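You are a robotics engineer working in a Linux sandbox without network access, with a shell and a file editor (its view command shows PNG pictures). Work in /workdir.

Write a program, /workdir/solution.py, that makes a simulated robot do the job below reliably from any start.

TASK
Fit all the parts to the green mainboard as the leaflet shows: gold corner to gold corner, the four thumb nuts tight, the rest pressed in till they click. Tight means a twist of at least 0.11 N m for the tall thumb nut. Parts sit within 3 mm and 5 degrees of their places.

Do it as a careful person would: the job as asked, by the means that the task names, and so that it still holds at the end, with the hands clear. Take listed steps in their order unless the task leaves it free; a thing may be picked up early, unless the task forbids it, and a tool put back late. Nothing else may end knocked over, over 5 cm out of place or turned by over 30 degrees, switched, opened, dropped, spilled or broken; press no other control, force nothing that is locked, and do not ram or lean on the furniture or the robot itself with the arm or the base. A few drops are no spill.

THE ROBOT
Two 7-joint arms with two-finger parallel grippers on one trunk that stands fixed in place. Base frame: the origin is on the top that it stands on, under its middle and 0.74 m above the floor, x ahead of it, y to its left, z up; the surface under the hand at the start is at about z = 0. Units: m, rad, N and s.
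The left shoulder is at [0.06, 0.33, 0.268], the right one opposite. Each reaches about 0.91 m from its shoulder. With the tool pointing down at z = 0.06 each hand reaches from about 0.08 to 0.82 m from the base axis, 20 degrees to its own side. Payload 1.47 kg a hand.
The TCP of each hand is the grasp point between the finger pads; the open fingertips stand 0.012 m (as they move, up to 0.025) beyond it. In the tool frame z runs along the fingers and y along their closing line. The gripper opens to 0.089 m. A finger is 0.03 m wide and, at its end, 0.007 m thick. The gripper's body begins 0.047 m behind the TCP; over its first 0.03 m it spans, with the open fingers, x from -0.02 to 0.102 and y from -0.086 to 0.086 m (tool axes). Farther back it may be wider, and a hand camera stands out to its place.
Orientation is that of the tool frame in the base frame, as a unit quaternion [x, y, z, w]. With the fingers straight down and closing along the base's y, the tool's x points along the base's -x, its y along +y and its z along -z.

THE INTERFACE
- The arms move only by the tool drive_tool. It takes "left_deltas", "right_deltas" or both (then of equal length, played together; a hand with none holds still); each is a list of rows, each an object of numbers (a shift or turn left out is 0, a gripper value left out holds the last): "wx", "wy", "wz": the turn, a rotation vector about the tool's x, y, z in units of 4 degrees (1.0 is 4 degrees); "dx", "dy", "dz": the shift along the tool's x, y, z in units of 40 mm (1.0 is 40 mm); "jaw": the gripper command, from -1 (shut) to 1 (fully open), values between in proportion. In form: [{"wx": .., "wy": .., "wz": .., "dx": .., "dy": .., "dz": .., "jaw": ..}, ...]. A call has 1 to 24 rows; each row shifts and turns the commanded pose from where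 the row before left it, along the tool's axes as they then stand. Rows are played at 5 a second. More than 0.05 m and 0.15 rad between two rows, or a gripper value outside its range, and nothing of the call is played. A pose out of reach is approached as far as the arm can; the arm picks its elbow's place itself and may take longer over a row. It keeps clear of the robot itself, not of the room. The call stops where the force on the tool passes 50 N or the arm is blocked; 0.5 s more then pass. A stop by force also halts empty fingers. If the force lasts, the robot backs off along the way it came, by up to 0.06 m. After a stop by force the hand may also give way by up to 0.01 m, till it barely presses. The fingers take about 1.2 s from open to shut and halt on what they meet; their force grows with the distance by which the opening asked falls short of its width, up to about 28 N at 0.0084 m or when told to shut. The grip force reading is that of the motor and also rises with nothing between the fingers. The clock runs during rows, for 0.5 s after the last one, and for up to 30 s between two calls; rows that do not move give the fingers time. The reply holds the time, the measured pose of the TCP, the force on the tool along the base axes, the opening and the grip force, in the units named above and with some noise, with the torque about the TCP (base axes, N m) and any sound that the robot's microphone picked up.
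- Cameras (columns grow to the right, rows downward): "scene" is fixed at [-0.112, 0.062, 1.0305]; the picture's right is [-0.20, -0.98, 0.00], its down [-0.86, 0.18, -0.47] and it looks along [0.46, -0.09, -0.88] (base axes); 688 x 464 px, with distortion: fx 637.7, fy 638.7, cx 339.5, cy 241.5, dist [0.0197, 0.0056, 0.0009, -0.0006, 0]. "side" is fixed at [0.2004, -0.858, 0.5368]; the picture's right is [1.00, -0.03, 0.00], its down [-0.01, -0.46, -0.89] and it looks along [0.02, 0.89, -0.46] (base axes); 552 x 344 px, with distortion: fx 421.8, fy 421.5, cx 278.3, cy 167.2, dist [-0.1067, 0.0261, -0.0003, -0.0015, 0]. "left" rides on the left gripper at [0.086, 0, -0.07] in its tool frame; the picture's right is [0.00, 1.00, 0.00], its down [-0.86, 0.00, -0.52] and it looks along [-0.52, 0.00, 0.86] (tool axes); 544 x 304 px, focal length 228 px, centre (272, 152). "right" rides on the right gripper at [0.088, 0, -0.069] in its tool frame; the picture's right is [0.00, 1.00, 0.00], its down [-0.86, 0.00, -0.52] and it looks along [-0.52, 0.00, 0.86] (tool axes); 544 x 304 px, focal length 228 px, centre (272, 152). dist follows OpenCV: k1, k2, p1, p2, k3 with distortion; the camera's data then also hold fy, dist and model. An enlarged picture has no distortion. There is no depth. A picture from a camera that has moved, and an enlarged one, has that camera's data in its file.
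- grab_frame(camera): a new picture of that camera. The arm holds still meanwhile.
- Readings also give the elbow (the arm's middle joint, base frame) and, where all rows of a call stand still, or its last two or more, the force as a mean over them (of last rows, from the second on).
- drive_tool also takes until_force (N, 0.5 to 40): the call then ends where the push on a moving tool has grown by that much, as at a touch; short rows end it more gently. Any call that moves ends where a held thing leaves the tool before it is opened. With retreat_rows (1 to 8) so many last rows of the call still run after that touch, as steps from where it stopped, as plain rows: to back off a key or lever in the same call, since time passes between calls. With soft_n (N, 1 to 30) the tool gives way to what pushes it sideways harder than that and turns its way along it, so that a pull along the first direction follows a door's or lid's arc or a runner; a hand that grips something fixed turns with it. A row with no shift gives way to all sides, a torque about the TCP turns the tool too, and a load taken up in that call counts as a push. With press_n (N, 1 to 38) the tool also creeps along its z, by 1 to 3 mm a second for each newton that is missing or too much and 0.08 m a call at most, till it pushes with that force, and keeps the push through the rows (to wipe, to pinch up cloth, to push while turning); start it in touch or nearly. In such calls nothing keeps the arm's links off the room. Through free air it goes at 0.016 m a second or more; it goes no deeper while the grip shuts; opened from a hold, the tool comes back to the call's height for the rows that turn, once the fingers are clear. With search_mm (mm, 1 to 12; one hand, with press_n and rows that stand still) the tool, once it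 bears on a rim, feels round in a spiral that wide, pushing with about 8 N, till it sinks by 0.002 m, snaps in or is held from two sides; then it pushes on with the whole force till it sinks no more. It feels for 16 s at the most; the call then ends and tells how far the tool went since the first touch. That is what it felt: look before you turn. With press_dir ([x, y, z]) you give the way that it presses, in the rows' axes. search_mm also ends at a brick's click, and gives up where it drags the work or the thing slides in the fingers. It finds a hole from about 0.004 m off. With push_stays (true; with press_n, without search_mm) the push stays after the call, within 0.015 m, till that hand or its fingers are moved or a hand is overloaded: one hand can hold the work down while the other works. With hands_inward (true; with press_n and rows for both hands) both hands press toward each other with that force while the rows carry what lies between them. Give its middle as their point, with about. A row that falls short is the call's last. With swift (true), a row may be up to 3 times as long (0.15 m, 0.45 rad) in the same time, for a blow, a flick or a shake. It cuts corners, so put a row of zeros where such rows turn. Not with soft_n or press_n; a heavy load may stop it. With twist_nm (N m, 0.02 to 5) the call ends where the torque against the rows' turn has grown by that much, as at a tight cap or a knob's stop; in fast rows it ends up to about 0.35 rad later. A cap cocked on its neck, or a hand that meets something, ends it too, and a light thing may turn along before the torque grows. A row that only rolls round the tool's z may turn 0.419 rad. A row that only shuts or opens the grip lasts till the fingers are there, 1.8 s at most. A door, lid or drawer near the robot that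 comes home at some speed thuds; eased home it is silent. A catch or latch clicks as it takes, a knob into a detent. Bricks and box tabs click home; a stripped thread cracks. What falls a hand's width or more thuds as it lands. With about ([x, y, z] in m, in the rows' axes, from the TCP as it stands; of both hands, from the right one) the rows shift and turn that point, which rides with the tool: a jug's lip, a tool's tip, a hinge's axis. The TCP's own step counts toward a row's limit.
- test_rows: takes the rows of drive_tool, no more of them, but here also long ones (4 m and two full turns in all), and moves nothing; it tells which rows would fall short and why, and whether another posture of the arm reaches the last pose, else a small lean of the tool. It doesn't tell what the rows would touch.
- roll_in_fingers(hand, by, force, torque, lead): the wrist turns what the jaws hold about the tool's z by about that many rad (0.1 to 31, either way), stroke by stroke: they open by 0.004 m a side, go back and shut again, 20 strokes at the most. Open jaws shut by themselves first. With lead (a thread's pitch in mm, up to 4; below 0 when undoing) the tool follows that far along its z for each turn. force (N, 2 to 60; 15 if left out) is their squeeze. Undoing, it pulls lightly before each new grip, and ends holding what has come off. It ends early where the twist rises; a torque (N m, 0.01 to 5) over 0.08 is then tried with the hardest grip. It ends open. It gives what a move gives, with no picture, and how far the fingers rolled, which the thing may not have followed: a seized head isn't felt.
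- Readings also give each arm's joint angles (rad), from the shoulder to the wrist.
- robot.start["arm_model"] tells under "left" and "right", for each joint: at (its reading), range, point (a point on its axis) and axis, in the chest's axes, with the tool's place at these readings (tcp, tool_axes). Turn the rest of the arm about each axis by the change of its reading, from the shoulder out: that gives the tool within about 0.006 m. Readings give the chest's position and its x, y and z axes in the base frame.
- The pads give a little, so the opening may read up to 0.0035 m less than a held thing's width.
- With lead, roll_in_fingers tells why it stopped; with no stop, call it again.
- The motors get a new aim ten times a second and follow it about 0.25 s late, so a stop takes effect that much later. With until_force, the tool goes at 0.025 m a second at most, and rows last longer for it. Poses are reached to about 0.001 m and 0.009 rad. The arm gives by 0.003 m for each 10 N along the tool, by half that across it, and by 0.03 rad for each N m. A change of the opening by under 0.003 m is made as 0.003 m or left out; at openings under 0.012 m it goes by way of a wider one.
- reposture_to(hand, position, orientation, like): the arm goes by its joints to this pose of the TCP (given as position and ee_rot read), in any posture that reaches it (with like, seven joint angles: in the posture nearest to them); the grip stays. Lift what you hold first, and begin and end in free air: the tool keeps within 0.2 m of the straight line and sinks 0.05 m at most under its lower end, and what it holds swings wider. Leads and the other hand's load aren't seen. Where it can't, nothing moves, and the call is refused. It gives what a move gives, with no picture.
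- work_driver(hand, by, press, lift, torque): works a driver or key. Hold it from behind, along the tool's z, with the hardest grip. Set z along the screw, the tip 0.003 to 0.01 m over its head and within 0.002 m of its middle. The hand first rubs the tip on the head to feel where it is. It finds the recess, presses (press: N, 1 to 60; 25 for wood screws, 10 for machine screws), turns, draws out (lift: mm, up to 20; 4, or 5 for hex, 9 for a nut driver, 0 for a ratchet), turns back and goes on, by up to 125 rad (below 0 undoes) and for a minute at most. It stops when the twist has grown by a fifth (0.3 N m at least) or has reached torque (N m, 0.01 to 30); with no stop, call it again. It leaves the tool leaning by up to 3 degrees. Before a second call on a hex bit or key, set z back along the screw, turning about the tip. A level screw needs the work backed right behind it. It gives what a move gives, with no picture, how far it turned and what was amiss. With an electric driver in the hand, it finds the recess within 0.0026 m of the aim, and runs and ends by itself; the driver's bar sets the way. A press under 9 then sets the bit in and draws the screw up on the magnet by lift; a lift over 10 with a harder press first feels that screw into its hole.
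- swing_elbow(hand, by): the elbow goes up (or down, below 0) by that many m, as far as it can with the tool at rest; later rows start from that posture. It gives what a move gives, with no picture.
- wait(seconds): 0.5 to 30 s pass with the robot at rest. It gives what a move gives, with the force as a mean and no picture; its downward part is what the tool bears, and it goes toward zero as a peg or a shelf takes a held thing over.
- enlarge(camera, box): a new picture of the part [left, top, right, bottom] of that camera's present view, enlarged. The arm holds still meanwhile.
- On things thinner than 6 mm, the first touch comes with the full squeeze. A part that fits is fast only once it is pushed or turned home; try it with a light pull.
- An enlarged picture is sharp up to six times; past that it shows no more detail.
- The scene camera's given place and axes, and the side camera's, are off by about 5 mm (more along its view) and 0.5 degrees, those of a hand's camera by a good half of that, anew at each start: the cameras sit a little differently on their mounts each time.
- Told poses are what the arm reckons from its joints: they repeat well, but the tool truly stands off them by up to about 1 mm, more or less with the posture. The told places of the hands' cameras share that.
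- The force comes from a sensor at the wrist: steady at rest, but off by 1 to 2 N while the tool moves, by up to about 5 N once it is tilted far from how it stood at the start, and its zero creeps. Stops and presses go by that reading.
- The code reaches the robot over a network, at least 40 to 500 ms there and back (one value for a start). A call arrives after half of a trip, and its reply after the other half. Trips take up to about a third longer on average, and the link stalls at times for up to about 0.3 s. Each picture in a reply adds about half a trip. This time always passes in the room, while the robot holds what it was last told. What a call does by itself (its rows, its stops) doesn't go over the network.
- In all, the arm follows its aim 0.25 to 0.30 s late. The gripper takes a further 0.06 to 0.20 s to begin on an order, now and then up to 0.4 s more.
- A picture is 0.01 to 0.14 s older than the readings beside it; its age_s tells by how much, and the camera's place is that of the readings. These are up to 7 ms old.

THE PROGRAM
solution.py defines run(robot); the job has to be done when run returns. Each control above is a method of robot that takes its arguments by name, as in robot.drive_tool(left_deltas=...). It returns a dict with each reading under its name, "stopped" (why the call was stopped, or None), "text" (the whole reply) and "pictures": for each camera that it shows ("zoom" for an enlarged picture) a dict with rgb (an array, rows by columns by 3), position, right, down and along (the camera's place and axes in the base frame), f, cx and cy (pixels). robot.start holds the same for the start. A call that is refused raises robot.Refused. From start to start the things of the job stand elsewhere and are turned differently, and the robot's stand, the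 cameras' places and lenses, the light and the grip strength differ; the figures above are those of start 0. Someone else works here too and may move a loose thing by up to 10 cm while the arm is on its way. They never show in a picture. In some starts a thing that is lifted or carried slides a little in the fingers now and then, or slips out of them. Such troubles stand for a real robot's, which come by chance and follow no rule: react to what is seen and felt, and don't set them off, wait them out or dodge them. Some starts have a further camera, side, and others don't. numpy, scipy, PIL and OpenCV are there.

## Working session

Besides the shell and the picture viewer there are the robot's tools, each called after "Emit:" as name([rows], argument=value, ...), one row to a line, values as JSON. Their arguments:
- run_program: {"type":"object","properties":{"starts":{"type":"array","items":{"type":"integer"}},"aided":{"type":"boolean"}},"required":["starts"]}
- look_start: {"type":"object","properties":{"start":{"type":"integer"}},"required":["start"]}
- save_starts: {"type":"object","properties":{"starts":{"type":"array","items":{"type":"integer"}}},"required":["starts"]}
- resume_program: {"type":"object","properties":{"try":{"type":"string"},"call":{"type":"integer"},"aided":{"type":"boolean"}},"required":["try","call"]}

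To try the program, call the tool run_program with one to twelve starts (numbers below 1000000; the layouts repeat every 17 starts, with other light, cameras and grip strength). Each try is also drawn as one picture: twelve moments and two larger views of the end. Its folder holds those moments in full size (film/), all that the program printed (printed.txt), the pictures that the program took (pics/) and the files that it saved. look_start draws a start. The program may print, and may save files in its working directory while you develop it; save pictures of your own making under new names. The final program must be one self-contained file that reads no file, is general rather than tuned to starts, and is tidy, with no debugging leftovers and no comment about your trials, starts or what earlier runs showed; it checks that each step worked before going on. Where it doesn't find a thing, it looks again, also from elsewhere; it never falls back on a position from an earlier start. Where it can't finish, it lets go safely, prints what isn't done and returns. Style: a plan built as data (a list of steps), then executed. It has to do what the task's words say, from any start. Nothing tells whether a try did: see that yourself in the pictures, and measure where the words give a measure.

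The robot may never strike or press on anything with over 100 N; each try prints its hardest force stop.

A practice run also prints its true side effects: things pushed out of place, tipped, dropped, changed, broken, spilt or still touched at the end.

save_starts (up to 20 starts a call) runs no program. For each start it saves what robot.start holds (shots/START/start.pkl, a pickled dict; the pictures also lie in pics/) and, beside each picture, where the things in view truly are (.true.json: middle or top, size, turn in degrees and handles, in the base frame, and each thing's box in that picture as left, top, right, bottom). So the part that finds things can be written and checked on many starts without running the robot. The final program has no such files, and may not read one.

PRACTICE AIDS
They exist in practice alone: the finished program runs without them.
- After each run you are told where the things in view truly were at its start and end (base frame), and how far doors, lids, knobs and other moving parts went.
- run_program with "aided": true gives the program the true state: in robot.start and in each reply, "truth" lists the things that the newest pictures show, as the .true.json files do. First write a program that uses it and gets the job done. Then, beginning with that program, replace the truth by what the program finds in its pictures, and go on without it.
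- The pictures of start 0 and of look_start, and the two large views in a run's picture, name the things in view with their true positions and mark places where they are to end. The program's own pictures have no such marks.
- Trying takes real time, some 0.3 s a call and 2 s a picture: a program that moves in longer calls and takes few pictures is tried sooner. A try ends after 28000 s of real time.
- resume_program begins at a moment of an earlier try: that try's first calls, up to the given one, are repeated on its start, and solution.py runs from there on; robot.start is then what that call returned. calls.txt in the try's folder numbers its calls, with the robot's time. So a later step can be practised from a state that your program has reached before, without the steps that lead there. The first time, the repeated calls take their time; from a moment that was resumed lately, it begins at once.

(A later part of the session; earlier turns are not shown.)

```bash
cd /workdir; cat src/80* src/85* src/90*
```

```text
# ---------------------------------------------------------------------------
# Picking parts up, handing them over and putting them down
# ---------------------------------------------------------------------------

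def frame_size(kind):
    return max(85.0, 1.5 * kind.shape.radius + 30)


def clarity(part, T, views, others):
    """How well the pictures bear out what they show of the part, which the fingers may half hide."""
    edges, colours, seen = judge(part.kind.shape, T, views, others)
    return edges * np.sqrt(colours) * min(1.0, seen / 0.25)


def confirm(hand, part):
    """Take a last look at the part before reaching for it."""
    shape, others = part.kind.shape, hand.bench.things([part])
    view = photograph(hand.bench, hand, part.centre, frame_size(part.kind))
    T = fit(shape, part.pose, [view], (0.8, 0.8, 0.3, 1, 1, 1), (1.5, 1.0, 0.6, 0.4), others)
    change = apply(T, shape.centre) - part.centre
    say('CONFIRM', f'{clarity(part, T, [view], others):.2f}', np.array(judge(shape, T, [view], others)), change)  # DEV
    if judge(shape, T, [view], others)[2] > 0.25:
        if clarity(part, T, [view], others) < PLAUSIBLE or length(change) > 3:
            raise Setback(f"the {part.kind.name} is no longer as it was seen")
        part.pose = shift(*change[:2]) @ part.pose


def close_on(hand, part, G, span, opening):
    """Slide the open fingers round the part and take it."""
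    T = part.pose @ G
    if hand.advance(T):
        hand.set_opening(0)
        if abs(hand.width - span + 0.5) < 3:
            x, _, z = (inverse(hand.pose) @ T)[:3, 3]
            hand.held, hand.hold, hand.span = part, shift(x, 0, z) @ inverse(G), span
            return
    hand.let_go(opening)
    raise Setback(f"the fingers did not get round the {part.kind.name}")


def pick_up(grasp):
    hand, site = grasp.hand, grasp.sites[0]
    part, hover = site.parts[0], site.T @ grasp.G @ shift(z=-STANDOFF)
    hand.set_opening(grasp.openings[0])
    hand.other.stand_by(hand.balls(grasp.joints[0]))
    hand.enter(hover, grasp.joints[0], -hover[:3, 2])
    hand.advance(hover)
    confirm(hand, part)
    close_on(hand, part, grasp.G, grasp.span, grasp.openings[0])
    hand.slide(shift(z=14) @ hand.aim, step=3.0, rest=0)
    open_above = all(gap(shape, shift(z=z) @ T, site.fixed) > 0.5 for z in (15, 35, 55)
                     for shape, T in ((gripper(grasp.span), hand.pose), (part.kind.body, part.pose)))
    hand.withdraw(30, Z if open_above else None)


def inspect(hand, views, thorough):
    """Tell from the pictures how the hand holds its part."""
    part, others = hand.held, hand.bench.things([hand.held])
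    shape, pivot = part.kind.shape, hand.pose @ shift(z=tip(hand.span) - 6)
    play = (2.2, 0.8, 2.2, 2, 6, 3)
    T = fit(shape, part.pose, views, play, (2.0, 1.3, 0.8, 0.5), others, pivot)
    first = clarity(part, T, views, others)  # DEV
    if thorough or clarity(part, T, views, others) < SURE:
        T = polish(shape, T, views, others, hand.bench.rng, play, pivot=pivot)[1]
    if clarity(part, T, views, others) < SURE:
        T = polish(shape, T, views, others, hand.bench.rng, (6, 0.8, 6, 2, 18, 8), 40, pivot)[1]
    T = fit(shape, T, views, play, (0.6, 0.4, 0.35), others, pivot, 400)
    say('INSPECT', f'{first:.2f} {clarity(part, T, views, others):.2f}', [np.array(judge(shape, T, [v], others)) for v in views], 'moved', apply(inverse(pivot) @ T @ inverse(part.pose), pivot[:3, 3]), np.degrees(pivot[:3, :3].T @ rotvec(T[:3, :3] @ part.pose[:3, :3].T)), bf(T), NN[0])  # DEV
    if clarity(part, T, views, others) < PLAUSIBLE:
        raise Setback(f"the {part.kind.name} cannot be made out in the fingers")
    part.pose, hand.hold = T, inverse(hand.pose) @ T


def both_views(bench, part):
    return [photograph(bench, hand, part.centre, frame_size(part.kind)) for hand in bench.hands]


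def meeting(giver, grasp):
    """Where to hold the part for the other hand's grasp: its pose, and both arms' postures."""
    bench, taker, own = giver.bench, giver.other, inverse(giver.hold)
    across = unit(own[:3, 2] - grasp.G[:3, 2]) * (1 if giver.side == "left" else -1)
    level = Rotation.align_vectors([-Y], [across])[0].as_matrix()
    options = []
    for x, y, z, yaw, roll in itertools.product((260, 360), (-220, -110, 0, 110, 220), (150, 230), (-30, 0, 30), range(0, 360, 30)):
        M = pose(rotation(Z, yaw) @ rotation(Y, roll) @ level, (x, y, z)) @ shift(*-giver.held.kind.body.centre)
        over_board = TRAY.distance(apply(inverse(bench.board), (x, y, 20))) < 30
        options.append((sum((lean((M @ G)[:3, :3]) / 70) ** 2 for G in (own, grasp.G)) + abs(yaw) / 150
                        + abs(y) / 500 + z / 300 + 0.8 * over_board + 0.3 * bench.rng.random(), M))
    best = (np.inf,)
    for cost, M in sorted(options, key=lambda option: option[0])[:240]:
        first = cost + 0.4 < best[0] and giver.posture(M @ own, partner=taker.shoulder, room=CLEARANCE)
        second = first and taker.posture(M @ grasp.G, tool=gripper(grasp.openings[0]).balls,
                                         partner=giver.balls(first[0], NO_TOOL), room=CLEARANCE)
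        if second and cost + (first[1] + second[1]) / 2 < best[0]:
            best = (cost + (first[1] + second[1]) / 2, M, first[0], second[0])
    if len(best) == 1:
        raise Setback("the hands cannot meet")
    return best[1:]


def hand_over(giver, step, grasp):
    """Pass the part to the other hand."""
    bench, taker, part = giver.bench, giver.other, giver.held
    M, own, other = meeting(giver, grasp)
    taker.stand_by(giver.balls(own))
    taker.set_opening(grasp.openings[0])
    giver.travel(M @ inverse(giver.hold), own)
    hover = part.pose @ grasp.G @ shift(z=-STANDOFF)
    taker.enter(hover, other, -hover[:3, 2])
    inspect(giver, both_views(bench, part), True)
    grasp = choose([grasping(taker, grasp.approach, seating_costs(grasp.approach, step),
                             [Sharing(inverse(giver.hold), giver.span), grasp.sites[1]])])
    if grasp is None:
        raise Setback(f"the {part.kind.name} has shifted in the fingers")
    taker.advance(part.pose @ grasp.G @ shift(z=-35))
    inspect(giver, both_views(bench, part), False)
    close_on(taker, part, grasp.G, grasp.span, grasp.openings[0])
    giver.let_go(opening_for(giver.span, 5))
    giver.stand_by()


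def put_down(hand):
    """Lay the part down on a free and level patch of the bench."""
    bench, part = hand.bench, hand.held
    upright = hand.pose if lean(hand.pose) < 55 else turn(X, 180)
    disc = lattice(*[np.linspace(-1, 1, 9)] * 2) * (part.kind.body.radius + 40)
    options = []
    for spot in apply(bench.board, lattice(np.arange(-280, 281, 35), np.arange(-230, 111, 34), [0])):
        level, points = bench.level(spot), spot + np.c_[disc, 0 * disc[:, 0]]
        if spot[0] > 150 and level < 20:
            blocked = nearness(points + (level + 6) * Z, bench.things([part]), 5.0) < 5
            edge = MAT.distance(apply(inverse(bench.board), points + 5 * Z)) * (level > 0) > 0
            weight = 1 / (length(disc) + 15) ** 2
            options.append((10 * weight @ (blocked | edge) / weight.sum() + length(spot - part.centre) / 800,
                            spot + level * Z))
    for (_, spot), yaw in itertools.product(sorted(options, key=lambda option: option[0])[:12], (0, 45, -45, 90, -90, 180)):
        T = pose(rotation(Z, yaw) @ upright[:3, :3])
        points = np.vstack([apply(T @ hand.hold, part.kind.body.wire), apply(T, fingers(hand.span).wire)])
        T[:3, 3] = spot - np.r_[apply(T @ hand.hold, part.kind.body.centre)[:2], points[:, 2].min() - 1]
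        found = hand.posture(shift(z=30) @ T, partner=hand.other.shoulder)
        if found and found[1] < 2.5:
            hand.other.stand_by(hand.balls(found[0]))
            hand.travel(shift(z=30) @ T, found[0])
            hand.advance(shift(z=-8) @ T, step=2.0, until_force=3.0)
            return hand.let_go(opening_for(hand.span, 8))
    raise Setback(f"no place to put the {part.kind.name} down")


def fetch(bench, step, whim):
    """Find a part for the step and pick it up."""
    if bench.traces or not bench.loose(step.kind):
        search(bench, lambda: bench.missing(step.kind) == 0)
    parts = bench.loose(step.kind)
    if not parts:
        raise Setback(f"the {step.kind.name} is not to be found")
    grasp = len(parts) > 1 and plan_pick(bench, parts, step, whim)
    part = grasp.sites[0].parts[0] if grasp else parts[bench.rng.integers(len(parts))]
    hand = grasp.hand if grasp else nearer_hand(bench, part.centre)
    hand.other.stand_by()
    examine(hand, part)
    if in_socket(bench, part, step):
        part.step = step
        return
    grasp = plan_pick(bench, [part], step, whim)
    if grasp is None:
        raise Setback(f"the fingers cannot get at the {part.kind.name}")
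    say('PICK', grasp.hand.side, f'c{grasp.cost:.1f}', [type(s).__name__ for s in grasp.sites], f'tilt {lean(part.pose @ grasp.G):.0f}/{lean(grasp.G):.0f}', grasp.span, grasp.openings, apply(grasp.G, [0, 0, tip(grasp.span)]))  # DEV
    pick_up(grasp)
# ---------------------------------------------------------------------------
# Putting parts into their sockets, and fastening them
# ---------------------------------------------------------------------------

TIGHT = 0.18
THREAD_PITCH = 0.8


def socket_depth(step):
    return step.kind.mouth - step.seat[2]


def misfit(bench, part, step):
    """How far the part is from its place: sideways, upward, and in degrees."""
    seat = min(seats(bench, step), key=lambda T: angle_between(T, part.pose))
    offset = part.pose[:3, 3] - seat[:3, 3]
    angle = angle_between(seat, part.pose) if step.kind.symmetry else lean(-part.pose)
    return length(offset[:2]), offset[2], angle


def in_socket(bench, part, step):
    aside, high, angle = misfit(bench, part, step)
    return aside < 3 and -3 < high < max(socket_depth(step) - 1.5, 1.8) and angle < 12


def board_views(bench, part):
    """Both hands' pictures of the part, squared up with the board round it."""
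    views, pivot = both_views(bench, part), shift(*part.pose[:2, 3], PCB_TOP)
    for view in views:
        T = fit(BOARD, bench.board, [view], (0.8, 0.8, 0.6, 0.15, 0.15, 0.15), (1.5, 1.0, 0.6, 0.4),
                [(p.kind.body, p.pose) for p in bench.parts], pivot, 2000)
        say('ANCHOR', apply(bench.board @ inverse(T), pivot[:3, 3]) - pivot[:3, 3], f'{angle_between(T, bench.board):.2f}')  # DEV
        view.T = bench.board @ inverse(T) @ view.T
    return views


def watch(hand, part, seat, joints):
    """Have the other hand's camera watch the part from the side as it goes down to the seat."""
    body = part.kind.body
    points = shuffled(body.wire[body.wire[:, 2] < body.low[2] + 16])[:20]
    target = np.vstack([apply(part.pose, points), apply(shift(z=8) @ seat, points)])
    here, there = hand.balls(hand.joints), hand.balls(joints)
    find_view(hand.other, target, frame_size(part.kind), [hand.pose @ LENS], 55, [part], 240.0,
              (np.vstack([here[0], there[0]]), np.r_[here[1], there[1]]))


def push(hand, forces):
    """Push down ever harder till there is a click; tell whether there was one.

    A loaded arm gives way outward from its base, so the push leans toward the base.
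    """
    clicks = hand.bench.clicks
    way = 0.35 * unit((SHOULDER[hand.side] - hand.pose[:3, 3]) * [1, 1, 0]) - Z
    for force in forces:
        if hand.bench.clicks == clicks:
            hand.slide(shift(*way * (0.7 * force + 5)) @ hand.aim, step=0.8, until_force=force)
    return hand.bench.clicks > clicks


def insert(grasp, step):
    """Bring the held part into its socket, push it home if it is to click, and let go."""
    hand, site, depth = grasp.hand, grasp.sites[0], socket_depth(step)
    bench, part, seat = hand.bench, hand.held, site.T

    def over(height, aside=(0, 0)):
        return shift(*aside, height) @ seat @ inverse(hand.hold)

    hand.other.stand_by(hand.balls(grasp.joints[0]))
    hand.enter(over(depth + 15), grasp.joints[0], Z)
    watch(hand, part, seat, grasp.joints[0])
    inspect(hand, both_views(bench, part), True)
    cost, opening = site.exact(inverse(hand.hold), hand.span)
    say('SEAT', cost, opening)  # DEV
    if angle_between(over(0), hand.pose) > 15:
        raise Setback(f"the {part.kind.name} has turned in the fingers")
    hand.advance(shift(z=(part.pose[2, 3] - seat[2, 3])) @ over(0))
    clicks = bench.clicks
    for attempt in range(6):
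        hand.advance(over(depth + 4))
        inspect(hand, board_views(bench, part), attempt > 0)
        aside = bench.rng.normal(0, 0.25 * attempt, 2)
        hand.advance(over(depth + 2, aside), step=1.0)
        hand.advance(over(-6, aside), step=0.8, until_force=6.0)
        say('DOWN', np.array(misfit(bench, part, step)), bf(part.pose), depth)  # DEV
        if misfit(bench, part, step)[1] < max(depth - 2.2, 1.4):
            break
    else:
        hand.withdraw(20, Z)
        raise Setback(f"the {part.kind.name} does not go in")
    if step.fastening == "click":
        part.fast = bench.clicks > clicks or push(hand, (15, 22))
    part.step = step
    hand.let_go(opening or opening_for(hand.span, 2.5))


def deliver(bench, step):
    """Take the part that a hand holds to its socket, by way of the other hand if need be."""
    for _ in range(2):
        hand = next(h for h in bench.hands if h.held)
        grasp = plan_seating(hand, step)
        if grasp:
            return insert(grasp, step)
        grasp = plan_taking(hand, step)
        if grasp is None:
            break
        say('TAKE', f'c{grasp.cost:.1f} tilt {lean(grasp.G):.0f}', grasp.span, apply(grasp.G, [0, 0, tip(grasp.span)]))  # DEV
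        hand_over(hand, step, grasp)
    put_down(next(h for h in bench.hands if h.held))
    raise Setback(f"the {step.kind.name} has been put down, to be taken anew")


def come_over(bench, part, span, depth):
    """Bring a hand over the seated part, upright; the hand, and its pose with the tips so deep."""
    body, seat = part.kind.body, seats(bench, part.step)[0]
    top = max(s[5] for s in body.solids if s[0] < 0 < s[1] and s[2] < 0 < s[3])
    seat = min(seats(bench, part.step), key=lambda T: angle_between(T, part.pose)) if part.kind.symmetry else seat
    site = Site(bench, [part], shift(z=misfit(bench, part, part.step)[1]) @ seat, (5.0,), {})
    long_way = np.eye(3)[(body.high - body.low)[:2].argmax()]
    options = []
    for yaw, hand in itertools.product(range(0, 360, 30), bench.hands):
        R = rotation(Z, yaw) @ rotation(X, 180)
        a = Approach(R, span, np.array([[0, 0, top - depth + tip(span)]]), np.zeros(1), np.zeros(1))
        options.append(grasping(hand, a, a.costs + (span == 0) * (1 - abs(R[:, 1] @ long_way)), [site]))
    grasp = choose(options)
    if grasp is None:
        raise Setback(f"no hand can get at the seated {part.kind.name}")
    hand, T = grasp.hand, site.T @ grasp.G
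    hand.set_opening(span and grasp.openings[0])
    hand.other.stand_by(hand.balls(grasp.joints[0]))
    hand.enter(shift(z=depth + 15) @ T, grasp.joints[0], Z)
    return hand, T


def press_home(bench, part):
    """Press on the part with the shut fingers till it clicks."""
    hand, T = come_over(bench, part, 0.0, 0.0)
    clicks = bench.clicks
    hand.advance(shift(z=4) @ T)
    hand.advance(shift(z=-8) @ T, step=0.8, until_force=5.0)
    clicked = bench.clicks > clicks or push(hand, (20, 34))
    say('PRESSED', clicked, (inverse(T) @ hand.pose)[:3, 3])  # DEV
    hand.withdraw(STANDOFF, Z)
    return hand, clicked


def screw_down(bench, part):
    """Turn the nut till it is tight."""
    hand, T = come_over(bench, part, 20.0, 11.0)
    tight = False
    for _ in range(4 * hand.advance(T)):
        reply = bench.call("roll_in_fingers", hand=hand.side, by=25.0, torque=TIGHT, lead=THREAD_PITCH)
        hand.settle(reply, hand.pose)
        tight = "torque asked" in (reply["stopped"] or "")
        if reply["stopped"]:
            break
    hand.withdraw(STANDOFF, Z)
    return hand, tight


def check(bench, part):
    """See that the part is still in its socket; tell whether it is right down in its place."""
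    shape, others, views = part.kind.shape, bench.things([part]), board_views(bench, part)
    seat = min(seats(bench, part.step), key=lambda T: angle_between(T, part.pose))
    fits = [fit(shape, T, views, (1, 1, 1.5, 2, 2, 2), (1.5, 1.0, 0.6, 0.4), others) for T in (seat, part.pose)]
    part.pose = max(fits, key=lambda T: clarity(part, T, views, others))
    if clarity(part, part.pose, views, others) < SURE:
        part.pose = polish(shape, part.pose, views, others, bench.rng)[1]
    aside, high, angle = misfit(bench, part, part.step)
    say('CHECK', part.kind.name, f'{clarity(part, part.pose, views, others):.2f}', bf(part.pose), np.array([aside, high, angle]), part.fast, NN[0])  # DEV
    if clarity(part, part.pose, views, others) < PLAUSIBLE or not in_socket(bench, part, part.step):
        part.step, part.fast = None, False
        raise Setback(f"the {part.kind.name} does not sit in its place")
    return aside < 2 and high < 1.5 and angle < 4


def fasten(bench, part):
    """Make sure that the part is in its place, and fast."""
    for _ in range(3):
        home = check(bench, part)
        if home and (part.fast or part.step.fastening == "lay"):
            part.fast = True
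            return
        hand, part.fast = (screw_down if part.step.fastening == "screw" else press_home)(bench, part)
        watch(hand, part, part.pose, hand.joints)
    raise Setback(f"the {part.kind.name} does not go home")
# ---------------------------------------------------------------------------
# Carrying the plan out
# ---------------------------------------------------------------------------

ATTEMPTS = 9


def get_clear(bench):
    """After a setback, take the hands back into free air."""
    for hand in bench.hands:
        with suppress(Setback):
            if hand.clearance(hand.joints[None])[0] < 0:
                hand.withdraw(20, Z if hand.held and not hand.other.held else None)


def fit_part(bench, step, attempt):
    """Take the step up from wherever it stands, and bring it to its end."""
    holder = next((hand for hand in bench.hands if hand.held), None)
    if holder and attempt % 3 == 2:
        put_down(holder)
    if not any(hand.held for hand in bench.hands) and not any(p.step is step for p in bench.parts):
        fetch(bench, step, 0.5 * attempt)
    if any(hand.held for hand in bench.hands):
        deliver(bench, step)
    fasten(bench, next(p for p in bench.parts if p.step is step))


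def persevere(bench, action):
    """Do the action, again after each setback; tell whether it was done."""
    for attempt in range(ATTEMPTS):
        try:
            action(attempt)
            return True
        except Setback as setback:
            print(f"setback: {setback}")
            say('SETBACK', setback, NN[0])  # DEV
            get_clear(bench)
    return False


def run(robot):
    bench = Bench(robot)
    BB[0] = bench  # DEV
    remaining = list(PLAN)
    if persevere(bench, lambda attempt: get_bearings(bench)):
        persevere(bench, lambda attempt: search(bench, lambda: len(bench.parts) == len(PLAN)))
        while remaining and persevere(bench, lambda attempt: fit_part(bench, remaining[0], attempt)):
            remaining.pop(0)
    for hand in bench.hands:
        persevere(bench, lambda attempt: hand.held and put_down(hand))
    for hand in bench.hands:
        persevere(bench, lambda attempt: hand.stand_by())
    print("not done: " + ", ".join(step.kind.name for step in remaining) if remaining else "all parts are fitted")
```

```bash
cd /workdir; cat src/40* src/60*
```

```text
# ---------------------------------------------------------------------------
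# The things. In the board's frame x runs to the right, y away from the reader
# of its print and z up from the bench. A part's origin is the middle of its foot.
# ---------------------------------------------------------------------------

PCB_TOP = 28.0
CORNERS = [(i, j) for i in (-1, 1) for j in (-1, 1)]
CPU_AT = np.array([31.0, -40.0])
STUDS = [CPU_AT + (34 * i, 29 * j) for i, j in CORNERS]
MEMORY_SLOTS = [(x, -38.0) for x in (-33, -57, -81, -105)]


def socket(x, y, wide, deep, top, colour, wall=1.3):
    return frame(x, y, wide, deep, wall, PCB_TOP, top, colour)


def cpu_guides():
    x, y = CPU_AT
    return [block(x + i * a, y + j * b, wide, deep, PCB_TOP, 35.1,
                  "gold" if i == j == -1 else "black") for i, j in CORNERS
            for a, b, wide, deep in ((17.25, 21.5, 10.7, 2.2), (21.5, 17.25, 2.2, 10.7))]


def fins(count, wide, deep, thickness, z0, z1, colour):
    ends = (wide - thickness) / 2
    return [block(x, 0, thickness, deep, z0, z1, colour) for x in np.linspace(-ends, ends, count)]


BOARD = Shape(
    [box(-120.5, 123.5, -110, 110, 26.4, PCB_TOP, "green"),
     block(*CPU_AT, 31, 31, PCB_TOP, 32.2, "gold"), rod(9.5, 58, 20, PCB_TOP, 32.6, "metal"),
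     box(83, 109, 92.8, 102, PCB_TOP, 38.4, "black"),
     box(103.4, 124.5, -74, -40, PCB_TOP, 41.5, "blue")]
    + [box(103.4, 124.5, y0, y1, PCB_TOP, top, "metal")
       for y0, y1, top in ((-17.2, 2, 55), (-38.3, -22.3, 44.5), (-96, -80, 55))]
    + socket(-100, 94, 15.2, 7.9, 35.7, "white") + socket(-100, 56, 21.5, 8.3, 35.7, "orange")
    + socket(5, 94, 17.2, 9.7, 38.7, "yellow") + socket(51, 97, 18.4, 9.3, 35.7, "purple")
    + socket(75, 64, 40.7, 7.9, 36.4, "black") + socket(37, 27, 90.7, 8, 36.5, "blue")
    + socket(-51, 66, 44.3, 34.3, 33.3, "black") + socket(31, -98, 62.2, 16.5, 33.3, "black")
    + [block(*at, 7.6, 139.8, PCB_TOP, 34.9, "black") for at in MEMORY_SLOTS] + cpu_guides()
    + [rod(*at, d, z0, z1, "metal") for at in STUDS
       for d, z0, z1 in ((8, PCB_TOP, 39.75), (5, 39.75, 53.35))]
    + [block(85.1, y, 8.3, 8.3, PCB_TOP, 34.8, "black") for y in range(-78, 0, 12)]
    + [rod(95.9, y, 6, PCB_TOP, 35.6, "metal") for y in range(-78, 0, 12)], step=4)

# The mat that carries the board, with its tray and the parts' holders.
MAT = Shape([box(-316, 324, -125, 125, 0, 10)])
TRAY = Shape([box(-127, 130, -119, 119, 10, 26)])
HOLDERS = Shape(
    [block(1.5 + 135 * i, 108 * j, 7, 36, 10, 24) for i, j in CORNERS]
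    + [block(1.5 + 119 * i, 123.5 * j, 26, 5, 10, 24) for i, j in CORNERS]
    + [block(x, y, wide, deep, 10, top) for x, y, wide, deep, top in (
        (172.3, 85.4, 29, 16, 18.6), (217.3, 85.4, 26, 17, 18.8), (260.4, 85.4, 24.5, 17.2, 21.6),
        (302.1, 85.4, 23, 15.8, 18.3), (-243.4, 50, 104, 21, 19), (-233.4, 95.9, 54, 21, 19),
        (196, -24.7, 49, 9, 17), (196, -84.1, 49, 9, 17), (-289.9, -79.7, 22, 22, 22))]
    + [block(-163 - 28 * k, -48, 12.5, 140, 10, 17.7) for k in range(4)]
    + [rod(x, y, 4.6, 10, 19.7) for x in (263.6, 307.6) for y in (-34.4, -84.4)])

# The room that the things beside the mat take up: a box of rags, a glove and another job.
NEIGHBOURS = Shape(
    [box(342, 540, 3, 272, 0, 97), box(365, 515, 30, 245, 0, 140), box(-500, -338, -90, 70, 0, 45),
     box(540, 1200, 20, 350, 0, 400), box(520, 1200, -300, 20, 0, 130)])

LEAFLET = Shape([box(-210, 210, 0, 3, 0, 297, "white")], step=12)
LEAFLET_LEAN = turn(X, -29)

# The room that is kept clear of as long as the leaflet, the parts or the bench are not yet seen.
LEAFLET_ROOM = Shape([box(-320, 330, y, 420, 0, top) for y, top in ((135, 90), (185, 180), (235, 270))])
PARTS_ROOM = Shape([box(-400, 400, -200, 200, 0, 60)])
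UNSEEN = Shape([box(140, 900, -900, 900, 0, 150), box(460, 900, -900, 900, 0, 300)])


@dataclass(eq=False)
class Kind:
    """A kind of part.

    Each grip is a solid and the axis along which the jaws span it. Each rest is a direction
    of the part that can point up as it lies. Mouth is the height at which it meets its socket.
    Symmetry is the number of ways round that it fits, or 0 for any. Guises is the number of
    ways round that look alike but for its last solid, a coloured mark.
    """
    name: str
    colour: str
    solids: list
    grips: list
    rests: list
    mouth: float
    symmetry: int = 2
    bulk: list = None
    mass: float = 0.02
    guises: int = 1

    @cached_property
    def shape(self):
        """As the cameras see it."""
        size = Shape(self.solids).radius
        return Shape(self.solids, step=float(np.clip(size / 16, 1.2, 3.5)))

    @cached_property
    def body(self):
        """As the fingers meet it."""
        return Shape(self.bulk or self.solids)

    @property
    def pitch(self):
        """The size of the cells in which to search for it."""
        return 1.2 if self.shape.radius < 35 else 2.0

    @lru_cache(None)
    def stances(self, leaning):
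        """Poses in which it can rest on the level 0 over the origin, or also lean there."""
        lean = min(25, 800 / self.shape.radius)
        leans = [np.eye(3)] + [rotation(axis, lean) for axis in (X, -X, Y, -Y) if leaning]
        poses = []
        for up, R in itertools.product(unit(self.rests), leans):
            T = pose(R @ Rotation.align_vectors([Z], [up])[0].as_matrix()) @ shift(*-self.shape.centre)
            T[2, 3] -= apply(T, self.body.wire)[:, 2].min()
            ways = self.symmetry if abs(up[2]) > 0.99 else 1
            poses += [turn(Z, yaw) @ T for yaw in range(0, 360 // (ways or 4), 10 if ways else 45)]
        return np.array(poses)


def module(name, colour, plug, wide, deep, height, mouth):
    case = block(0, 0, wide, deep, plug[2], height, colour)
    pins = block(0, 0, *plug[:2], 0, plug[2], "black")
    middle = 0.41 * plug[2] + 0.59 * height
    label = block(0, 0, 15.2, deep + 0.1, middle - 4.5, middle + 4.5)
    grips = [(case, 1), (case, 0), (block(0, 0, *plug[:2], 0, height), 2)]
    return Kind(name, colour, [pins, case, label], grips, [Z, Y, X], mouth, bulk=[pins, case])


def heat_sink(name, colour, count, wide, deep, height, mass):
    whole = block(0, 0, wide, deep, 0, height, colour)
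    return Kind(name, colour, [block(0, 0, wide, deep, 0, 5.5, colour)]
                + fins(count, wide, deep, 1.6, 5.5, height, colour),
                [(whole, 1), (whole, 0), (whole, 2)], [Z, Y, -Z] + [X] * (wide < 50), 33.3,
                bulk=[whole], mass=mass)


PROCESSOR = Kind(
    "processor", "metal",
    [block(0, 0, 38, 38, 0, 1.5, "green"), block(0, 0, 32.4, 32.4, 1.5, 5, "metal"),
     box(-15.9, -10.9, -15.9, -10.9, 4.9, 5.06, "gold")],
    [(block(0, 0, 38, 38, 0, 5), axis) for axis in (0, 1)], [Z, -Z], 35.1, symmetry=1,
    bulk=[block(0, 0, 38, 38, 0, 5)], guises=4)
BLUE_SINK = heat_sink("blue heat sink", "blue", 11, 40, 30, 19, 0.03)
NARROW_SINK = heat_sink("narrow heat sink", "metal", 16, 58, 12, 22, 0.03)
COPPER_SINK = Kind(
    "copper heat sink", "copper",
    [block(0, 0, 84, 76, 4, 7, "copper"), block(0, 0, 32, 32, 0, 4, "copper")]
    + fins(15, 50, 75, 1.2, 7, 29, "copper")
    + [rod(34 * i, 29 * j, 6.2, 6.95, 7.05) for i, j in CORNERS],
    [(block(0, 0, 50, 75, 7, 29), 0), (block(0, 0, 50, 75, 7, 29), 1)], [Z, -Z, Y], 49.4, mass=0.36,
    bulk=[block(0, 0, 84, 76, 4, 7), block(0, 0, 32, 32, 0, 4), block(0, 0, 50, 75, 7, 29)])
NUT = Kind(
    "thumb nut", "metal",
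    [rod(0, 0, 10.6, 0, 2, "metal"), rod(0, 0, 9.1, 2, 27.5, "metal"),
     rod(0, 0, 19.6, 27.5, 42, "metal")],
    [(rod(0, 0, 20, 28, 42), 0), (rod(0, 0, 11, 0, 28), 0), (block(0, 0, 8, 8, 0, 42), 2)],
    [X + 0.16 * Z, Z, -Z], 53.35, symmetry=0, mass=0.03,
    bulk=[rod(0, 0, 20, 28, 42), rod(0, 0, 11, 0, 28)])
MEMORY = Kind(
    "memory stick", "red",
    [block(0, 0, 1.4, 133, 0, 31), block(0, 0, 6.6, 128.5, 6.8, 31.7, "red"),
     box(-3.35, 3.35, -51.5, 7.6, 12.3, 25), box(-3.36, 3.36, 38.3, 58.3, 19.2, 31.76, "white")],
    [(block(0, 0, 6.8, 128, 7, 32), 0), (block(0, 0, 1.4, 128, 0, 32), 2)], [Z, X, -X], 34.9,
    symmetry=1, guises=2, bulk=[block(0, 0, 1.4, 133, 0, 31), block(0, 0, 6.8, 128.5, 6.8, 32)])
SECURITY = module("security module", "purple", (13, 4, 7), 18.7, 9.6, 31, 35.7)
KEY = module("licence key", "yellow", (12, 4.5, 10.5), 18, 9, 46, 38.7)
BOOT = module("boot module", "orange", (16, 3, 7), 25.8, 9, 39, 35.7)
BEEPER = Kind(
    "beeper", "white",
    [block(0, 0, 10, 2.6, 0, 7, "black"), rod(0, 0, 15.9, 7, 21.8, "white"),
     rod(0, 0, 2.7, 21.75, 21.85)],
    [(rod(0, 0, 16, 7, 22), 0), (block(0, 0, 10, 1.9, 0, 22), 2)], [Z, X, Y, X + Y, X - Y, -Z], 35.7)
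GRAPHICS = Kind(
    "graphics card", "blue",
    [block(0, 0, 84.5, 1.6, 0, 7.5, "gold"), box(-61, 86.5, -0.8, 0.8, 7.5, 61.4, "black"),
     box(-58, 58.8, -6.5, 6.5, 9, 61.4, "black"), box(-45, 48.3, -7.5, 7.5, 53.7, 61.9, "blue"),
     box(72, 86.5, -2.5, 7.3, 15, 30.6, "metal"), box(72, 86.5, -2.5, 7.3, 37, 53.7, "metal"),
     box(86.5, 87.5, -3, 14.8, 7.5, 69.6, "metal"), box(87.5, 96.5, -3, 14.8, 68.6, 69.6, "metal")],
    [(box(-45, 48, -7.5, 7.5, 40, 62), 1), (box(-42, 42, -0.8, 0.8, 0, 62), 2)], [Z, Y, -Y], 36.5,
    symmetry=1, mass=0.15)
NETWORK = Kind(
    "network card", "green",
    [block(0, 0, 34.6, 1.6, 0, 7.5), box(-34, 48, -0.8, 0.8, 7.5, 51.4, "green"),
     box(-23.9, 8, -4.9, 4.9, 15.9, 49.2, "metal"), box(48, 49, -2.9, 15, 7.5, 59.5, "metal"),
     box(49, 58, -2.9, 15, 58.5, 59.5, "metal")]
    + [box(12, 22.8, -3.6, 3.6, z, z + 13, "black") for z in (16.5, 34)]
    + [box(27, 48, -5, 5, z, z + 16, "metal") for z in (13.8, 32.6)],
    [(box(-24, 8, -5, 5, 16, 49), 1), (box(-17, 17, -0.8, 0.8, 0, 51.4), 2),
     (box(-34, -18, -0.8, 0.8, 7.5, 51.4), 2)], [Z, Y, -Y], 36.4, symmetry=1, mass=0.04)


# The kinds that are easiest to tell come first, so that they are not taken for the others.
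KINDS = [COPPER_SINK, GRAPHICS, MEMORY, NETWORK, BLUE_SINK, KEY, BOOT, SECURITY, PROCESSOR, BEEPER,
         NARROW_SINK, NUT]


@dataclass(frozen=True)
class Step:
    """Fit one part of this kind at this seat on the board, and fasten it in this way."""
    kind: Kind
    seat: tuple
    fastening: str


PLAN = [
    Step(PROCESSOR, (*CPU_AT, 32.2), "lay"),
    Step(BLUE_SINK, (-51, 66, 29), "click"),
    Step(NARROW_SINK, (31, -98, 29), "click"),
    Step(COPPER_SINK, (*CPU_AT, 37.2), "lay"),
    *[Step(NUT, (*STUDS[k], 44.2), "screw") for k in (0, 3, 1, 2)],
    *[Step(MEMORY, (*at, 29), "click") for at in MEMORY_SLOTS],
    Step(SECURITY, (51, 97, 28.8), "click"),
    Step(KEY, (5, 94, 28.8), "click"),
    Step(BEEPER, (-100, 94, 28.8), "click"),
    Step(BOOT, (-100, 56, 28.8), "click"),
    Step(GRAPHICS, (37, 27, 29), "click"),
    Step(NETWORK, (75, 64, 29), "click"),
]
# ---------------------------------------------------------------------------
# Taking pictures
# ---------------------------------------------------------------------------

def camera_view(picture, error=np.eye(4), bias=(0, 0, 0)):
    R = Rotation.from_matrix(np.stack([picture[k] for k in ("right", "down", "along")], 1))
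    T = pose(R.as_matrix(), 1000 * np.array(picture["position"]) + bias)
    return View(picture["rgb"], T @ error, picture["f"], picture["cx"], picture["cy"])


def photograph(bench, hand, point=None, size=None):
    """An enlarged picture that is size high at the point, by a hand's camera or from above."""
    name = hand.side if hand else "scene"
    error, bias = (hand.camera_error, hand.bias) if hand else (bench.camera_error, np.zeros(3))
    whole = camera_view(bench.cameras[name], error)
    if hand:
        whole.T = hand.pose @ LENS @ error
    corner, extent = np.zeros(2), whole.size.astype(float)
    if point is not None:
        extent *= np.clip(size * whole.scale(point) / extent[1], 1 / 6, 1)
        corner = np.clip(whole.project(point) - extent / 2, 0, whole.size - extent)
    bounds = np.floor(10 * np.r_[corner, corner + extent]) / 10
    reply = bench.call("enlarge", camera=name, box=bounds.tolist())
    view = camera_view(reply["pictures"]["zoom"], error, bias)
    for h in bench.hands:
        view.screens += [(fingers(h.width), h.pose)] if h is hand else h.screens()
    dump(view, hand)  # DEV
    return view


def find_view(hand, target, size, earlier=(), slant=25, but=(), reach=175.0, partner=None):
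    """Move the hand's camera to where it sees the target points best.

    The line of sight is to lean by about slant degrees and to differ from the earlier views'.
    """
    bench, point = hand.bench, target.mean(0)
    reach = max(reach, 1.6 * size)
    off_axis = 34 - np.degrees(np.arctan(size / 2 / reach))
    sight = np.array([-np.sin(np.radians(off_axis)), 0, np.cos(np.radians(off_axis))])
    in_tool = LENS[:3, 3] + reach * sight
    things = bench.things(but) + hand.other.screens()
    tool = np.vstack([gripper(FULL_OPENING).balls, fingers(0).balls])
    options = []
    for azimuth, lean in itertools.product(range(0, 360, 30), (12, 25, 40, 55, 70)):
        R = rotation(Z, azimuth + bench.rng.uniform(-5, 5)) @ rotation(Y, lean - off_axis) @ rotation(X, 180)
        overlap = max([R @ sight @ unit(point - T[:3, 3]) for T in earlier], default=0)
        options.append((abs(lean - slant) / 25 + max(55 - np.degrees(np.arccos(overlap)), 0) / 9,
                        pose(R, point - R @ in_tool)))
    best = (np.inf, None, None)
    for cost, T in sorted(options, key=lambda option: option[0]):
        found = cost + 0.1 < best[0] and hand.posture(T, tool=tool, partner=partner, room=CLEARANCE)
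        if found and cost + found[1] < best[0]:
            eye = apply(T, LENS[:3, 3])
            unseen = hidden(target + 2 * unit(eye - target), eye, things).mean()
            best = min(best, (cost + found[1] + 7 * unseen, T, found[0]), key=lambda b: b[0])
    if best[1] is None:
        raise Setback(f"the {hand.side} camera cannot get a view")
    hand.travel(*best[1:])


def look(hand, target, size, earlier=(), slant=25, but=()):
    find_view(hand, target, size, [view.T for view in earlier], slant, but)
    return photograph(hand.bench, hand, target.mean(0), size)
```

```bash
cd /workdir; cat src/62* src/64*
```

```text
# ---------------------------------------------------------------------------
# Finding the board, and squaring the cameras up with it
# ---------------------------------------------------------------------------

def board_from_above(view):
    """The pose of the board in a picture of the whole bench, or None."""
    chart = Chart(view, (330, 0, PCB_TOP), 520, 3.0)
    _, T = chart.search(BOARD, [shift(330) @ turn(Z, a) for a in range(0, 360, 4)], detail=200)[0]
    T = fit(BOARD, T, [view], (10, 10, 0.01, 0.01, 0.01, 3), (4, 3, 2, 1.5), most=600)
    edges, colours, seen = judge(BOARD, T, [view])
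    return T if edges > 0.4 and colours > 0.35 and seen > 0.8 else None


def leaflet_from_above(view, board):
    """The pose of the leaflet that stands behind the board, or None."""
    chart = Chart(view, apply(board, (0, 260, 120)), 330, 3.0).cover([(MAT, board)])
    stances = [board @ shift(0, 190) @ turn(Z, a) @ LEAFLET_LEAN for a in range(-20, 21, 2)]
    fits = []
    for _, T in chart.search(LEAFLET, stances, 2, detail=160)[:12]:
        foot = view.cast(T[:3, 3], 0)
        fits.append(fit(LEAFLET, pose(T[:3, :3], foot), [view], (10, 10, 0.1, 0.7, 0.1, 3),
                        (4, 3, 2, 1.5), pivot=pose(board[:3, :3], foot)))
    best = max(fits, key=lambda T: judge(LEAFLET, T, [view])[0])
    return best if judge(LEAFLET, best, [view])[0] > 0.5 else None


def looked_at(view, z):
    return view.cast(view.eye + view.T[:3, :3] @ np.r_[(view.size / 2 - view.c) / view.f, 1], z)


def board_in(view, guess, near):
    """The pose of the board as one picture has it; near tells that the guess is close."""
    point = looked_at(view, PCB_TOP)
    if not near:
        guess = Chart(view, point, 130, 1.5).search(BOARD, [guess], detail=500)[0][1]
    return fit(BOARD, guess, [view], (4, 4, 6, 0.6, 0.6, 0.6),
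               (3, 2, 1.2, 0.8, 0.5, 0.3)[2 * near:], pivot=pose(None, point), most=900)


def square_up(shots, board):
    """From each hand's pictures of the board: its camera's error, its bias, and the board's pose."""
    def unpack(x):
        return ([(step_pose(v[:6]), v[6:]) for v in x[:18].reshape(2, 9)],
                board @ step_pose([x[18], x[19], 0, 0, 0, x[20]]))

    def correction(x, k, view):
        error, bias = unpack(x)[0][k]
        return shift(*bias) @ view.T @ error @ inverse(view.T)

    def misses(x):
        rows = [x[:18] / np.tile([3, 3, 3, 0.008, 0.008, 0.008, 0.6, 0.6, 0.45], 2)]
        for (k, view), T, point in zip(views, seen, points):
            D = correction(x, k, view) @ T @ inverse(unpack(x)[1])
            rows.append(np.r_[(apply(D, point) - point) / 0.3, rotvec(D[:3, :3]) / 0.002])
        return np.concatenate(rows)

    views = [(k, view) for k, own in enumerate(shots) for view in own]
    points = [looked_at(view, PCB_TOP) for _, view in views]
    x = np.zeros(21)
    for near in (False, True, True):
        seen = [board_in(view, inverse(correction(x, k, view)) @ unpack(x)[1], near) for k, view in views]
        x = least_squares(misses, x, loss="soft_l1", x_scale="jac").x
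    say('CAL', np.sqrt((misses(x)[18:].reshape(-1,6)**2).mean(0))*[.3,.3,.3,.115,.115,.115], x[6:9], x[15:18], x[:3], x[9:12])  # DEV
    if np.median(np.abs(misses(x))) > 1.5:
        raise Setback("the hand cameras' pictures of the board do not agree")
    return unpack(x)


def get_bearings(bench):
    """Find the board and what stands round it, and square all the cameras up with the board."""
    for hand in bench.hands:
        hand.slide(shift(z=max(400 - hand.pose[2, 3], 0)) @ hand.aim, step=30, rest=0)
    bench.fixtures = [(TRUNK, np.eye(4)), (UNSEEN, np.eye(4))]
    for place in range(len(WAITING_PLACES)):
        for hand in bench.hands:
            hand.stand_by(first=place)
        above = photograph(bench, None)
        board = board_from_above(above)
        leaflet = None if board is None else leaflet_from_above(above, board)
        if leaflet is not None:
            break
    if board is None:
        raise Setback("the mainboard is not to be seen")
    behind = (LEAFLET_ROOM, board) if leaflet is None else (LEAFLET, leaflet)
    bench.furnish(board, behind)
    bench.fixtures.append((PARTS_ROOM, board))
    shots = [[], []]
    for hand, views in zip(bench.hands, shots):
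        for size, slant, x, y in ((250, 15, 0, 0), (130, 40, 30, -20), (130, 25, 0, 50),
                                  (130, 40, 30, -20), (130, 25, 0, 0)):
            views.append(look(hand, apply(board, [(x, y, 65)]), size, views, slant))
        hand.stand_by()
    errors, true_board = square_up(shots, board)
    for hand, (error, bias) in zip(bench.hands, errors):
        hand.camera_error, hand.bias = hand.camera_error @ error, hand.bias + bias
        hand.aim = shift(*bias) @ hand.aim
    closer = photograph(bench, None, apply(board, (0, 0, PCB_TOP)), 260)
    amend = true_board @ inverse(
        fit(BOARD, board, [above, closer], (5, 5, 10, 0.6, 0.6, 0.6), (2, 1.2, 0.8, 0.5), most=900))
    bench.camera_error = bench.camera_error @ inverse(above.T) @ amend @ above.T
    above.T = amend @ above.T
    leaflet = leaflet_from_above(above, true_board)
    bench.furnish(true_board, behind if leaflet is None else (LEAFLET, leaflet))
# ---------------------------------------------------------------------------
# Finding the parts
# ---------------------------------------------------------------------------

NEAR_SPOTS = [(x, y) for x in (-300, -100, 100, 300) for y in (-120, 100)]
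FAR_SPOTS = [(x, y) for x in (-500, -300, -100, 100, 300, 500) for y in (-300, -120, 100, 300)
             if (x, y) not in NEAR_SPOTS]
SURE, PLAUSIBLE = 0.38, 0.25


def best_sighting(bench, kind, charts):
    """The merit and the pose of the likeliest part of this kind on the charts."""
    shape, others = kind.shape, bench.things()
    places = [(score, T, chart.view) for chart in charts if chart.pitch == kind.pitch
              and (chart.layer(kind.colour) > 0).sum() * chart.pitch ** 2 > 0.04 * shape.radius ** 2
              for score, T in chart.search(shape, shift(*chart.centre[:2], 10) @ kind.stances(False), 3)]
    tried, best = [], (0.0, None)
    for _, T, view in sorted(places, key=lambda place: -place[0]):
        centre = apply(T, shape.centre)
        if len(tried) == 28:
            break
        if (sum(np.linalg.norm(centre - p) < 12 for p in tried) >= 4
                or any(k is kind and np.linalg.norm((centre - p)[:2]) < 12 for k, p in bench.mirages)):
            continue
        tried.append(centre)
        T = shift(*view.cast(centre, centre[2] - 10 + bench.level(centre)) - centre) @ T
        T = fit(shape, T, [view], (3, 3, 1, 12, 12, 6), (2.5, 1.5, 1.0, 0.6), most=120)
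        if not any(clash(kind, T, part) for part in bench.parts):
            best = max(best, (merit(shape, T, [view], others), T), key=lambda item: item[0])
    return best


def clash(kind, T, part):
    """Whether a part of this kind at T would take the room of the known part."""
    points = apply(inverse(part.pose) @ T, kind.body.balls[:, :3])
    return (part.kind.body.distance(points) < 2).mean() > 0.3


def scan(bench, views, least, on_board=False):
    """Add those of the missing parts that the pictures show at least so clearly."""
    bare = (MAT, HOLDERS, BOARD, TRAY) if on_board else (MAT, HOLDERS)
    known = [thing for thing in bench.things() if thing[0] not in bare]
    kinds = [kind for kind in KINDS if bench.missing(kind) > 0]
    charts = [Chart(view, looked_at(view, 20), 170, pitch).cover(known)
              for pitch in {kind.pitch for kind in kinds} for view in views]
    for kind in kinds:
        if kind in (NARROW_SINK, NUT):
            charts = [chart.cover([(HOLDERS, bench.board)]) for chart in charts]
        while bench.missing(kind) > 0:
            score, T = best_sighting(bench, kind, charts)
            say('SIGHT', kind.name, f'{score:.2f}', '' if T is None else bf(T))  # DEV
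            if score < least:
                break
            bench.parts.append(Part(kind, T))
            charts = [chart.cover([(kind.body, T)]) for chart in charts]


def survey(bench, spots=NEAR_SPOTS):
    """Look from above: forget the parts that have gone, and add those that are missing."""
    for hand in bench.hands:
        hand.stand_by()
    views = [photograph(bench, None, apply(bench.board, (*at, 10)), 300) for at in spots]
    for part in bench.loose():
        shape, others = part.kind.shape, bench.things([part])
        view = max(views, key=lambda v: judge(shape, part.pose, [v], others)[2])
        T = fit(shape, part.pose, [view], (2, 2, 1, 3, 3, 3), others=others)
        if judge(shape, T, [view], others)[2] > 0.6 and merit(shape, T, [view], others) < PLAUSIBLE:
            bench.parts.remove(part)
    scan(bench, views, SURE)
    return views


def sweep(bench, spots, done, least=SURE, on_board=False):
    """Look over these spots with the hands' cameras, till done says that it is enough."""
    for at in spots:
        if done():
            break
        point = apply(bench.board, (*at, 20))
        hand = nearer_hand(bench, point)
        with suppress(Setback):
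            hand.other.stand_by()
            scan(bench, [look(hand, point + 50 * np.array([X, Y, -X, -Y]), 200, slant=12)], least, on_board)


def nearer_hand(bench, point):
    return bench.hands[int(point[1] < 0)]


def search(bench, done):
    """Look for missing parts, ever wider and closer, till done says that it is enough."""
    traces, bench.traces = bench.traces, []
    sweep(bench, traces, done, on_board=True)
    if done():
        return
    views = survey(bench)

    def hidden_share(at):
        points = apply(bench.board, [(at[0] + x, at[1] + y, 10) for x in range(-90, 91, 30) for y in range(-60, 61, 30)])
        return 1 - np.any([view.shows(points, [(TRUNK, np.eye(4))]) for view in views], 0).mean()

    spots = sorted(((x, y) for x in (300, 150, 0, -150, -300) for y in (-160, -20, 120)),
                   key=lambda at: -hidden_share(at))
    for stage in (lambda: sweep(bench, [at for at in spots if hidden_share(at) > 0.1], done),
                  lambda: scan(bench, views, SURE, True), lambda: scan(bench, views, PLAUSIBLE),
                  lambda: sweep(bench, spots, done, on_board=True), lambda: survey(bench, FAR_SPOTS),
                  lambda: sweep(bench, FAR_SPOTS, done), bench.mirages.clear):
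        if not done():
            stage()


def meeting_point(views, points):
    """Where the two lines of sight through the points come closest, and by how much they miss."""
    a, b = (unit(point - view.eye) for view, point in zip(views, points))
    between, cosine = views[1].eye - views[0].eye, a @ b
    near = views[0].eye + a * (between @ (a - cosine * b)) / (1 - cosine ** 2)
    far = views[1].eye + b * (between @ (cosine * a - b)) / (1 - cosine ** 2)
    return (near + far) / 2, np.linalg.norm(near - far)


def guesses(bench, part, views):
    """Poses near the part's own that two pictures suggest, the best first."""
    kind, centre = part.kind, part.centre
    charts = [Chart(view, centre, kind.shape.radius + 30, 0.85 * kind.pitch) for view in views[:2]]
    found = []
    for T in kind.stances(True):
        T = shift(*centre - apply(T, kind.shape.centre)) @ T
        for (first, A), (second, B) in itertools.product(*(
                chart.places(kind.shape, T, 1 + (kind in (NUT, MEMORY)), 60) for chart in charts)):
            point, miss = meeting_point(views[:2], [apply(P, kind.shape.centre) for P in (A, B)])
            score = first + second - 0.025 * miss - 0.004 * np.linalg.norm(point - centre)
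            found.append((score, shift(*point - centre) @ T))
    return [T for _, T in sorted(found, key=lambda item: -item[0])]


def polish(shape, T, views, others, rng, spread=(2.2, 2.2, 2.2, 4, 4, 4), patience=14, pivot=None):
    """Jolt a fitted pose out of false rests, such as one fin further on; its merit and pose."""
    best, left = (merit(shape, T, views, others), T), patience
    pivot = T @ shift(*shape.centre) if pivot is None else pivot
    reaches = (2.5, 1.5, 0.8, 0.5)[max(spread[:3]) < 4:]
    while left:
        v = 1.5 * rng.normal(size=6) * spread * np.repeat([1, np.pi / 180], 3) * (rng.random(6) < 0.45)
        T = fit(shape, pivot @ step_pose(v) @ inverse(pivot) @ best[1], views, spread, reaches, others, pivot, 120)
        back = apply(T, shape.wire[::9]) - apply(best[1], shape.wire[::9])
        score = merit(shape, T, views, others) if np.abs(back).max() > 0.5 else 0
        left = patience if score > best[0] + 0.01 else left - 1
        best = max(best, (score, T), key=lambda item: item[0])
    return best


def marked_way(kind, T, views, others):
    """Of the poses that look like T, the one that has the kind's coloured mark where it is seen."""
    if kind.guises == 1:
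        return T
    mark = Shape(kind.solids[-1:])

    def agreement(P):
        points = [apply(P, mark.patches(apply(inverse(P), view.eye), 40)[0]) for view in views]
        seen = np.concatenate([view.looks(p, mark.colour[0])[view.shows(p, others)]
                               for view, p in zip(views, points)])
        return (seen.sum() + 1) / (len(seen) + 3)

    return max((T @ turn(Z, 360 * k / kind.guises) for k in range(kind.guises)), key=agreement)


def pinpoint(bench, part, views, settled=(), enough=1.0):
    """Set the part's pose as the pictures have it, and tell how well they bear it out.

    It cannot be where a settled part is. A first fit that is good enough ends the search.
    """
    kind, others = part.kind, bench.things([part])

    def rated(T):
        barred = any(clash(kind, T, p) for p in settled) or apply(T, kind.body.wire)[:, 2].min() < -4
        moved = length(apply(T, kind.shape.centre) - part.centre)
        return 0.0 if barred else merit(kind.shape, T, views, others) * min(1.0, 1.1 - moved / 100), T

    def tried(T):
        return rated(fit(kind.shape, T, views, (3, 3, 3, 10, 10, 10), (2.5, 2, 1.3, 0.8, 0.5), others, most=120))

    results = [tried(part.pose)]
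    if results[0][0] < enough:
        starts = []
        for T in guesses(bench, part, views)[:150]:
            if len(starts) < 14 and not any(clash(kind, T, p) for p in settled) and all(
                    angle_between(T, S) > 14 or distance(T, S) > 8 for S in starts):
                starts.append(T)
        results = sorted(results + [tried(T) for T in starts], key=lambda result: -result[0])
    results += [rated(polish(kind.shape, results[0][1], views, others, bench.rng)[1])]
    score, T = max(results, key=lambda result: result[0])
    say('PIN', kind.name, np.array([r[0] for r in results[:6]]), f'-> {score:.2f}', bf(T))  # DEV
    if score > PLAUSIBLE:
        part.pose = fit(kind.shape, marked_way(kind, T, views, others), views, (1, 1, 1, 4, 4, 4),
                        (0.6, 0.4, 0.35), others, most=400)
    return score


def examine(hand, part):
    """Take a close look at a loose part and at those next to it."""
    bench, views = hand.bench, []
    size = 2 * part.kind.shape.radius + 70
    for slant in (20, 35, 35):
        views.insert(0, look(hand, apply(part.pose, shuffled(part.kind.body.wire)[:30]), size, views, slant, [part]))
        if len(views) > 1 and pinpoint(bench, part, views) > SURE:
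            break
    if merit(part.kind.shape, part.pose, views, bench.things([part])) < PLAUSIBLE:
        bench.lose(part)
        bench.mirages.append((part.kind, part.centre))
        raise Setback(f"the {part.kind.name} is not where it was seen")
    settled = [part]
    for other in bench.loose():
        if other is not part and gap(other.kind.body, other.pose, [(part.kind.body, part.pose)], 35) < 35:
            if judge(other.kind.shape, other.pose, views, bench.things([other]))[2] > 0.4:
                if pinpoint(bench, other, views, settled, enough=0.5) > PLAUSIBLE:
                    settled.append(other)
    return views
```

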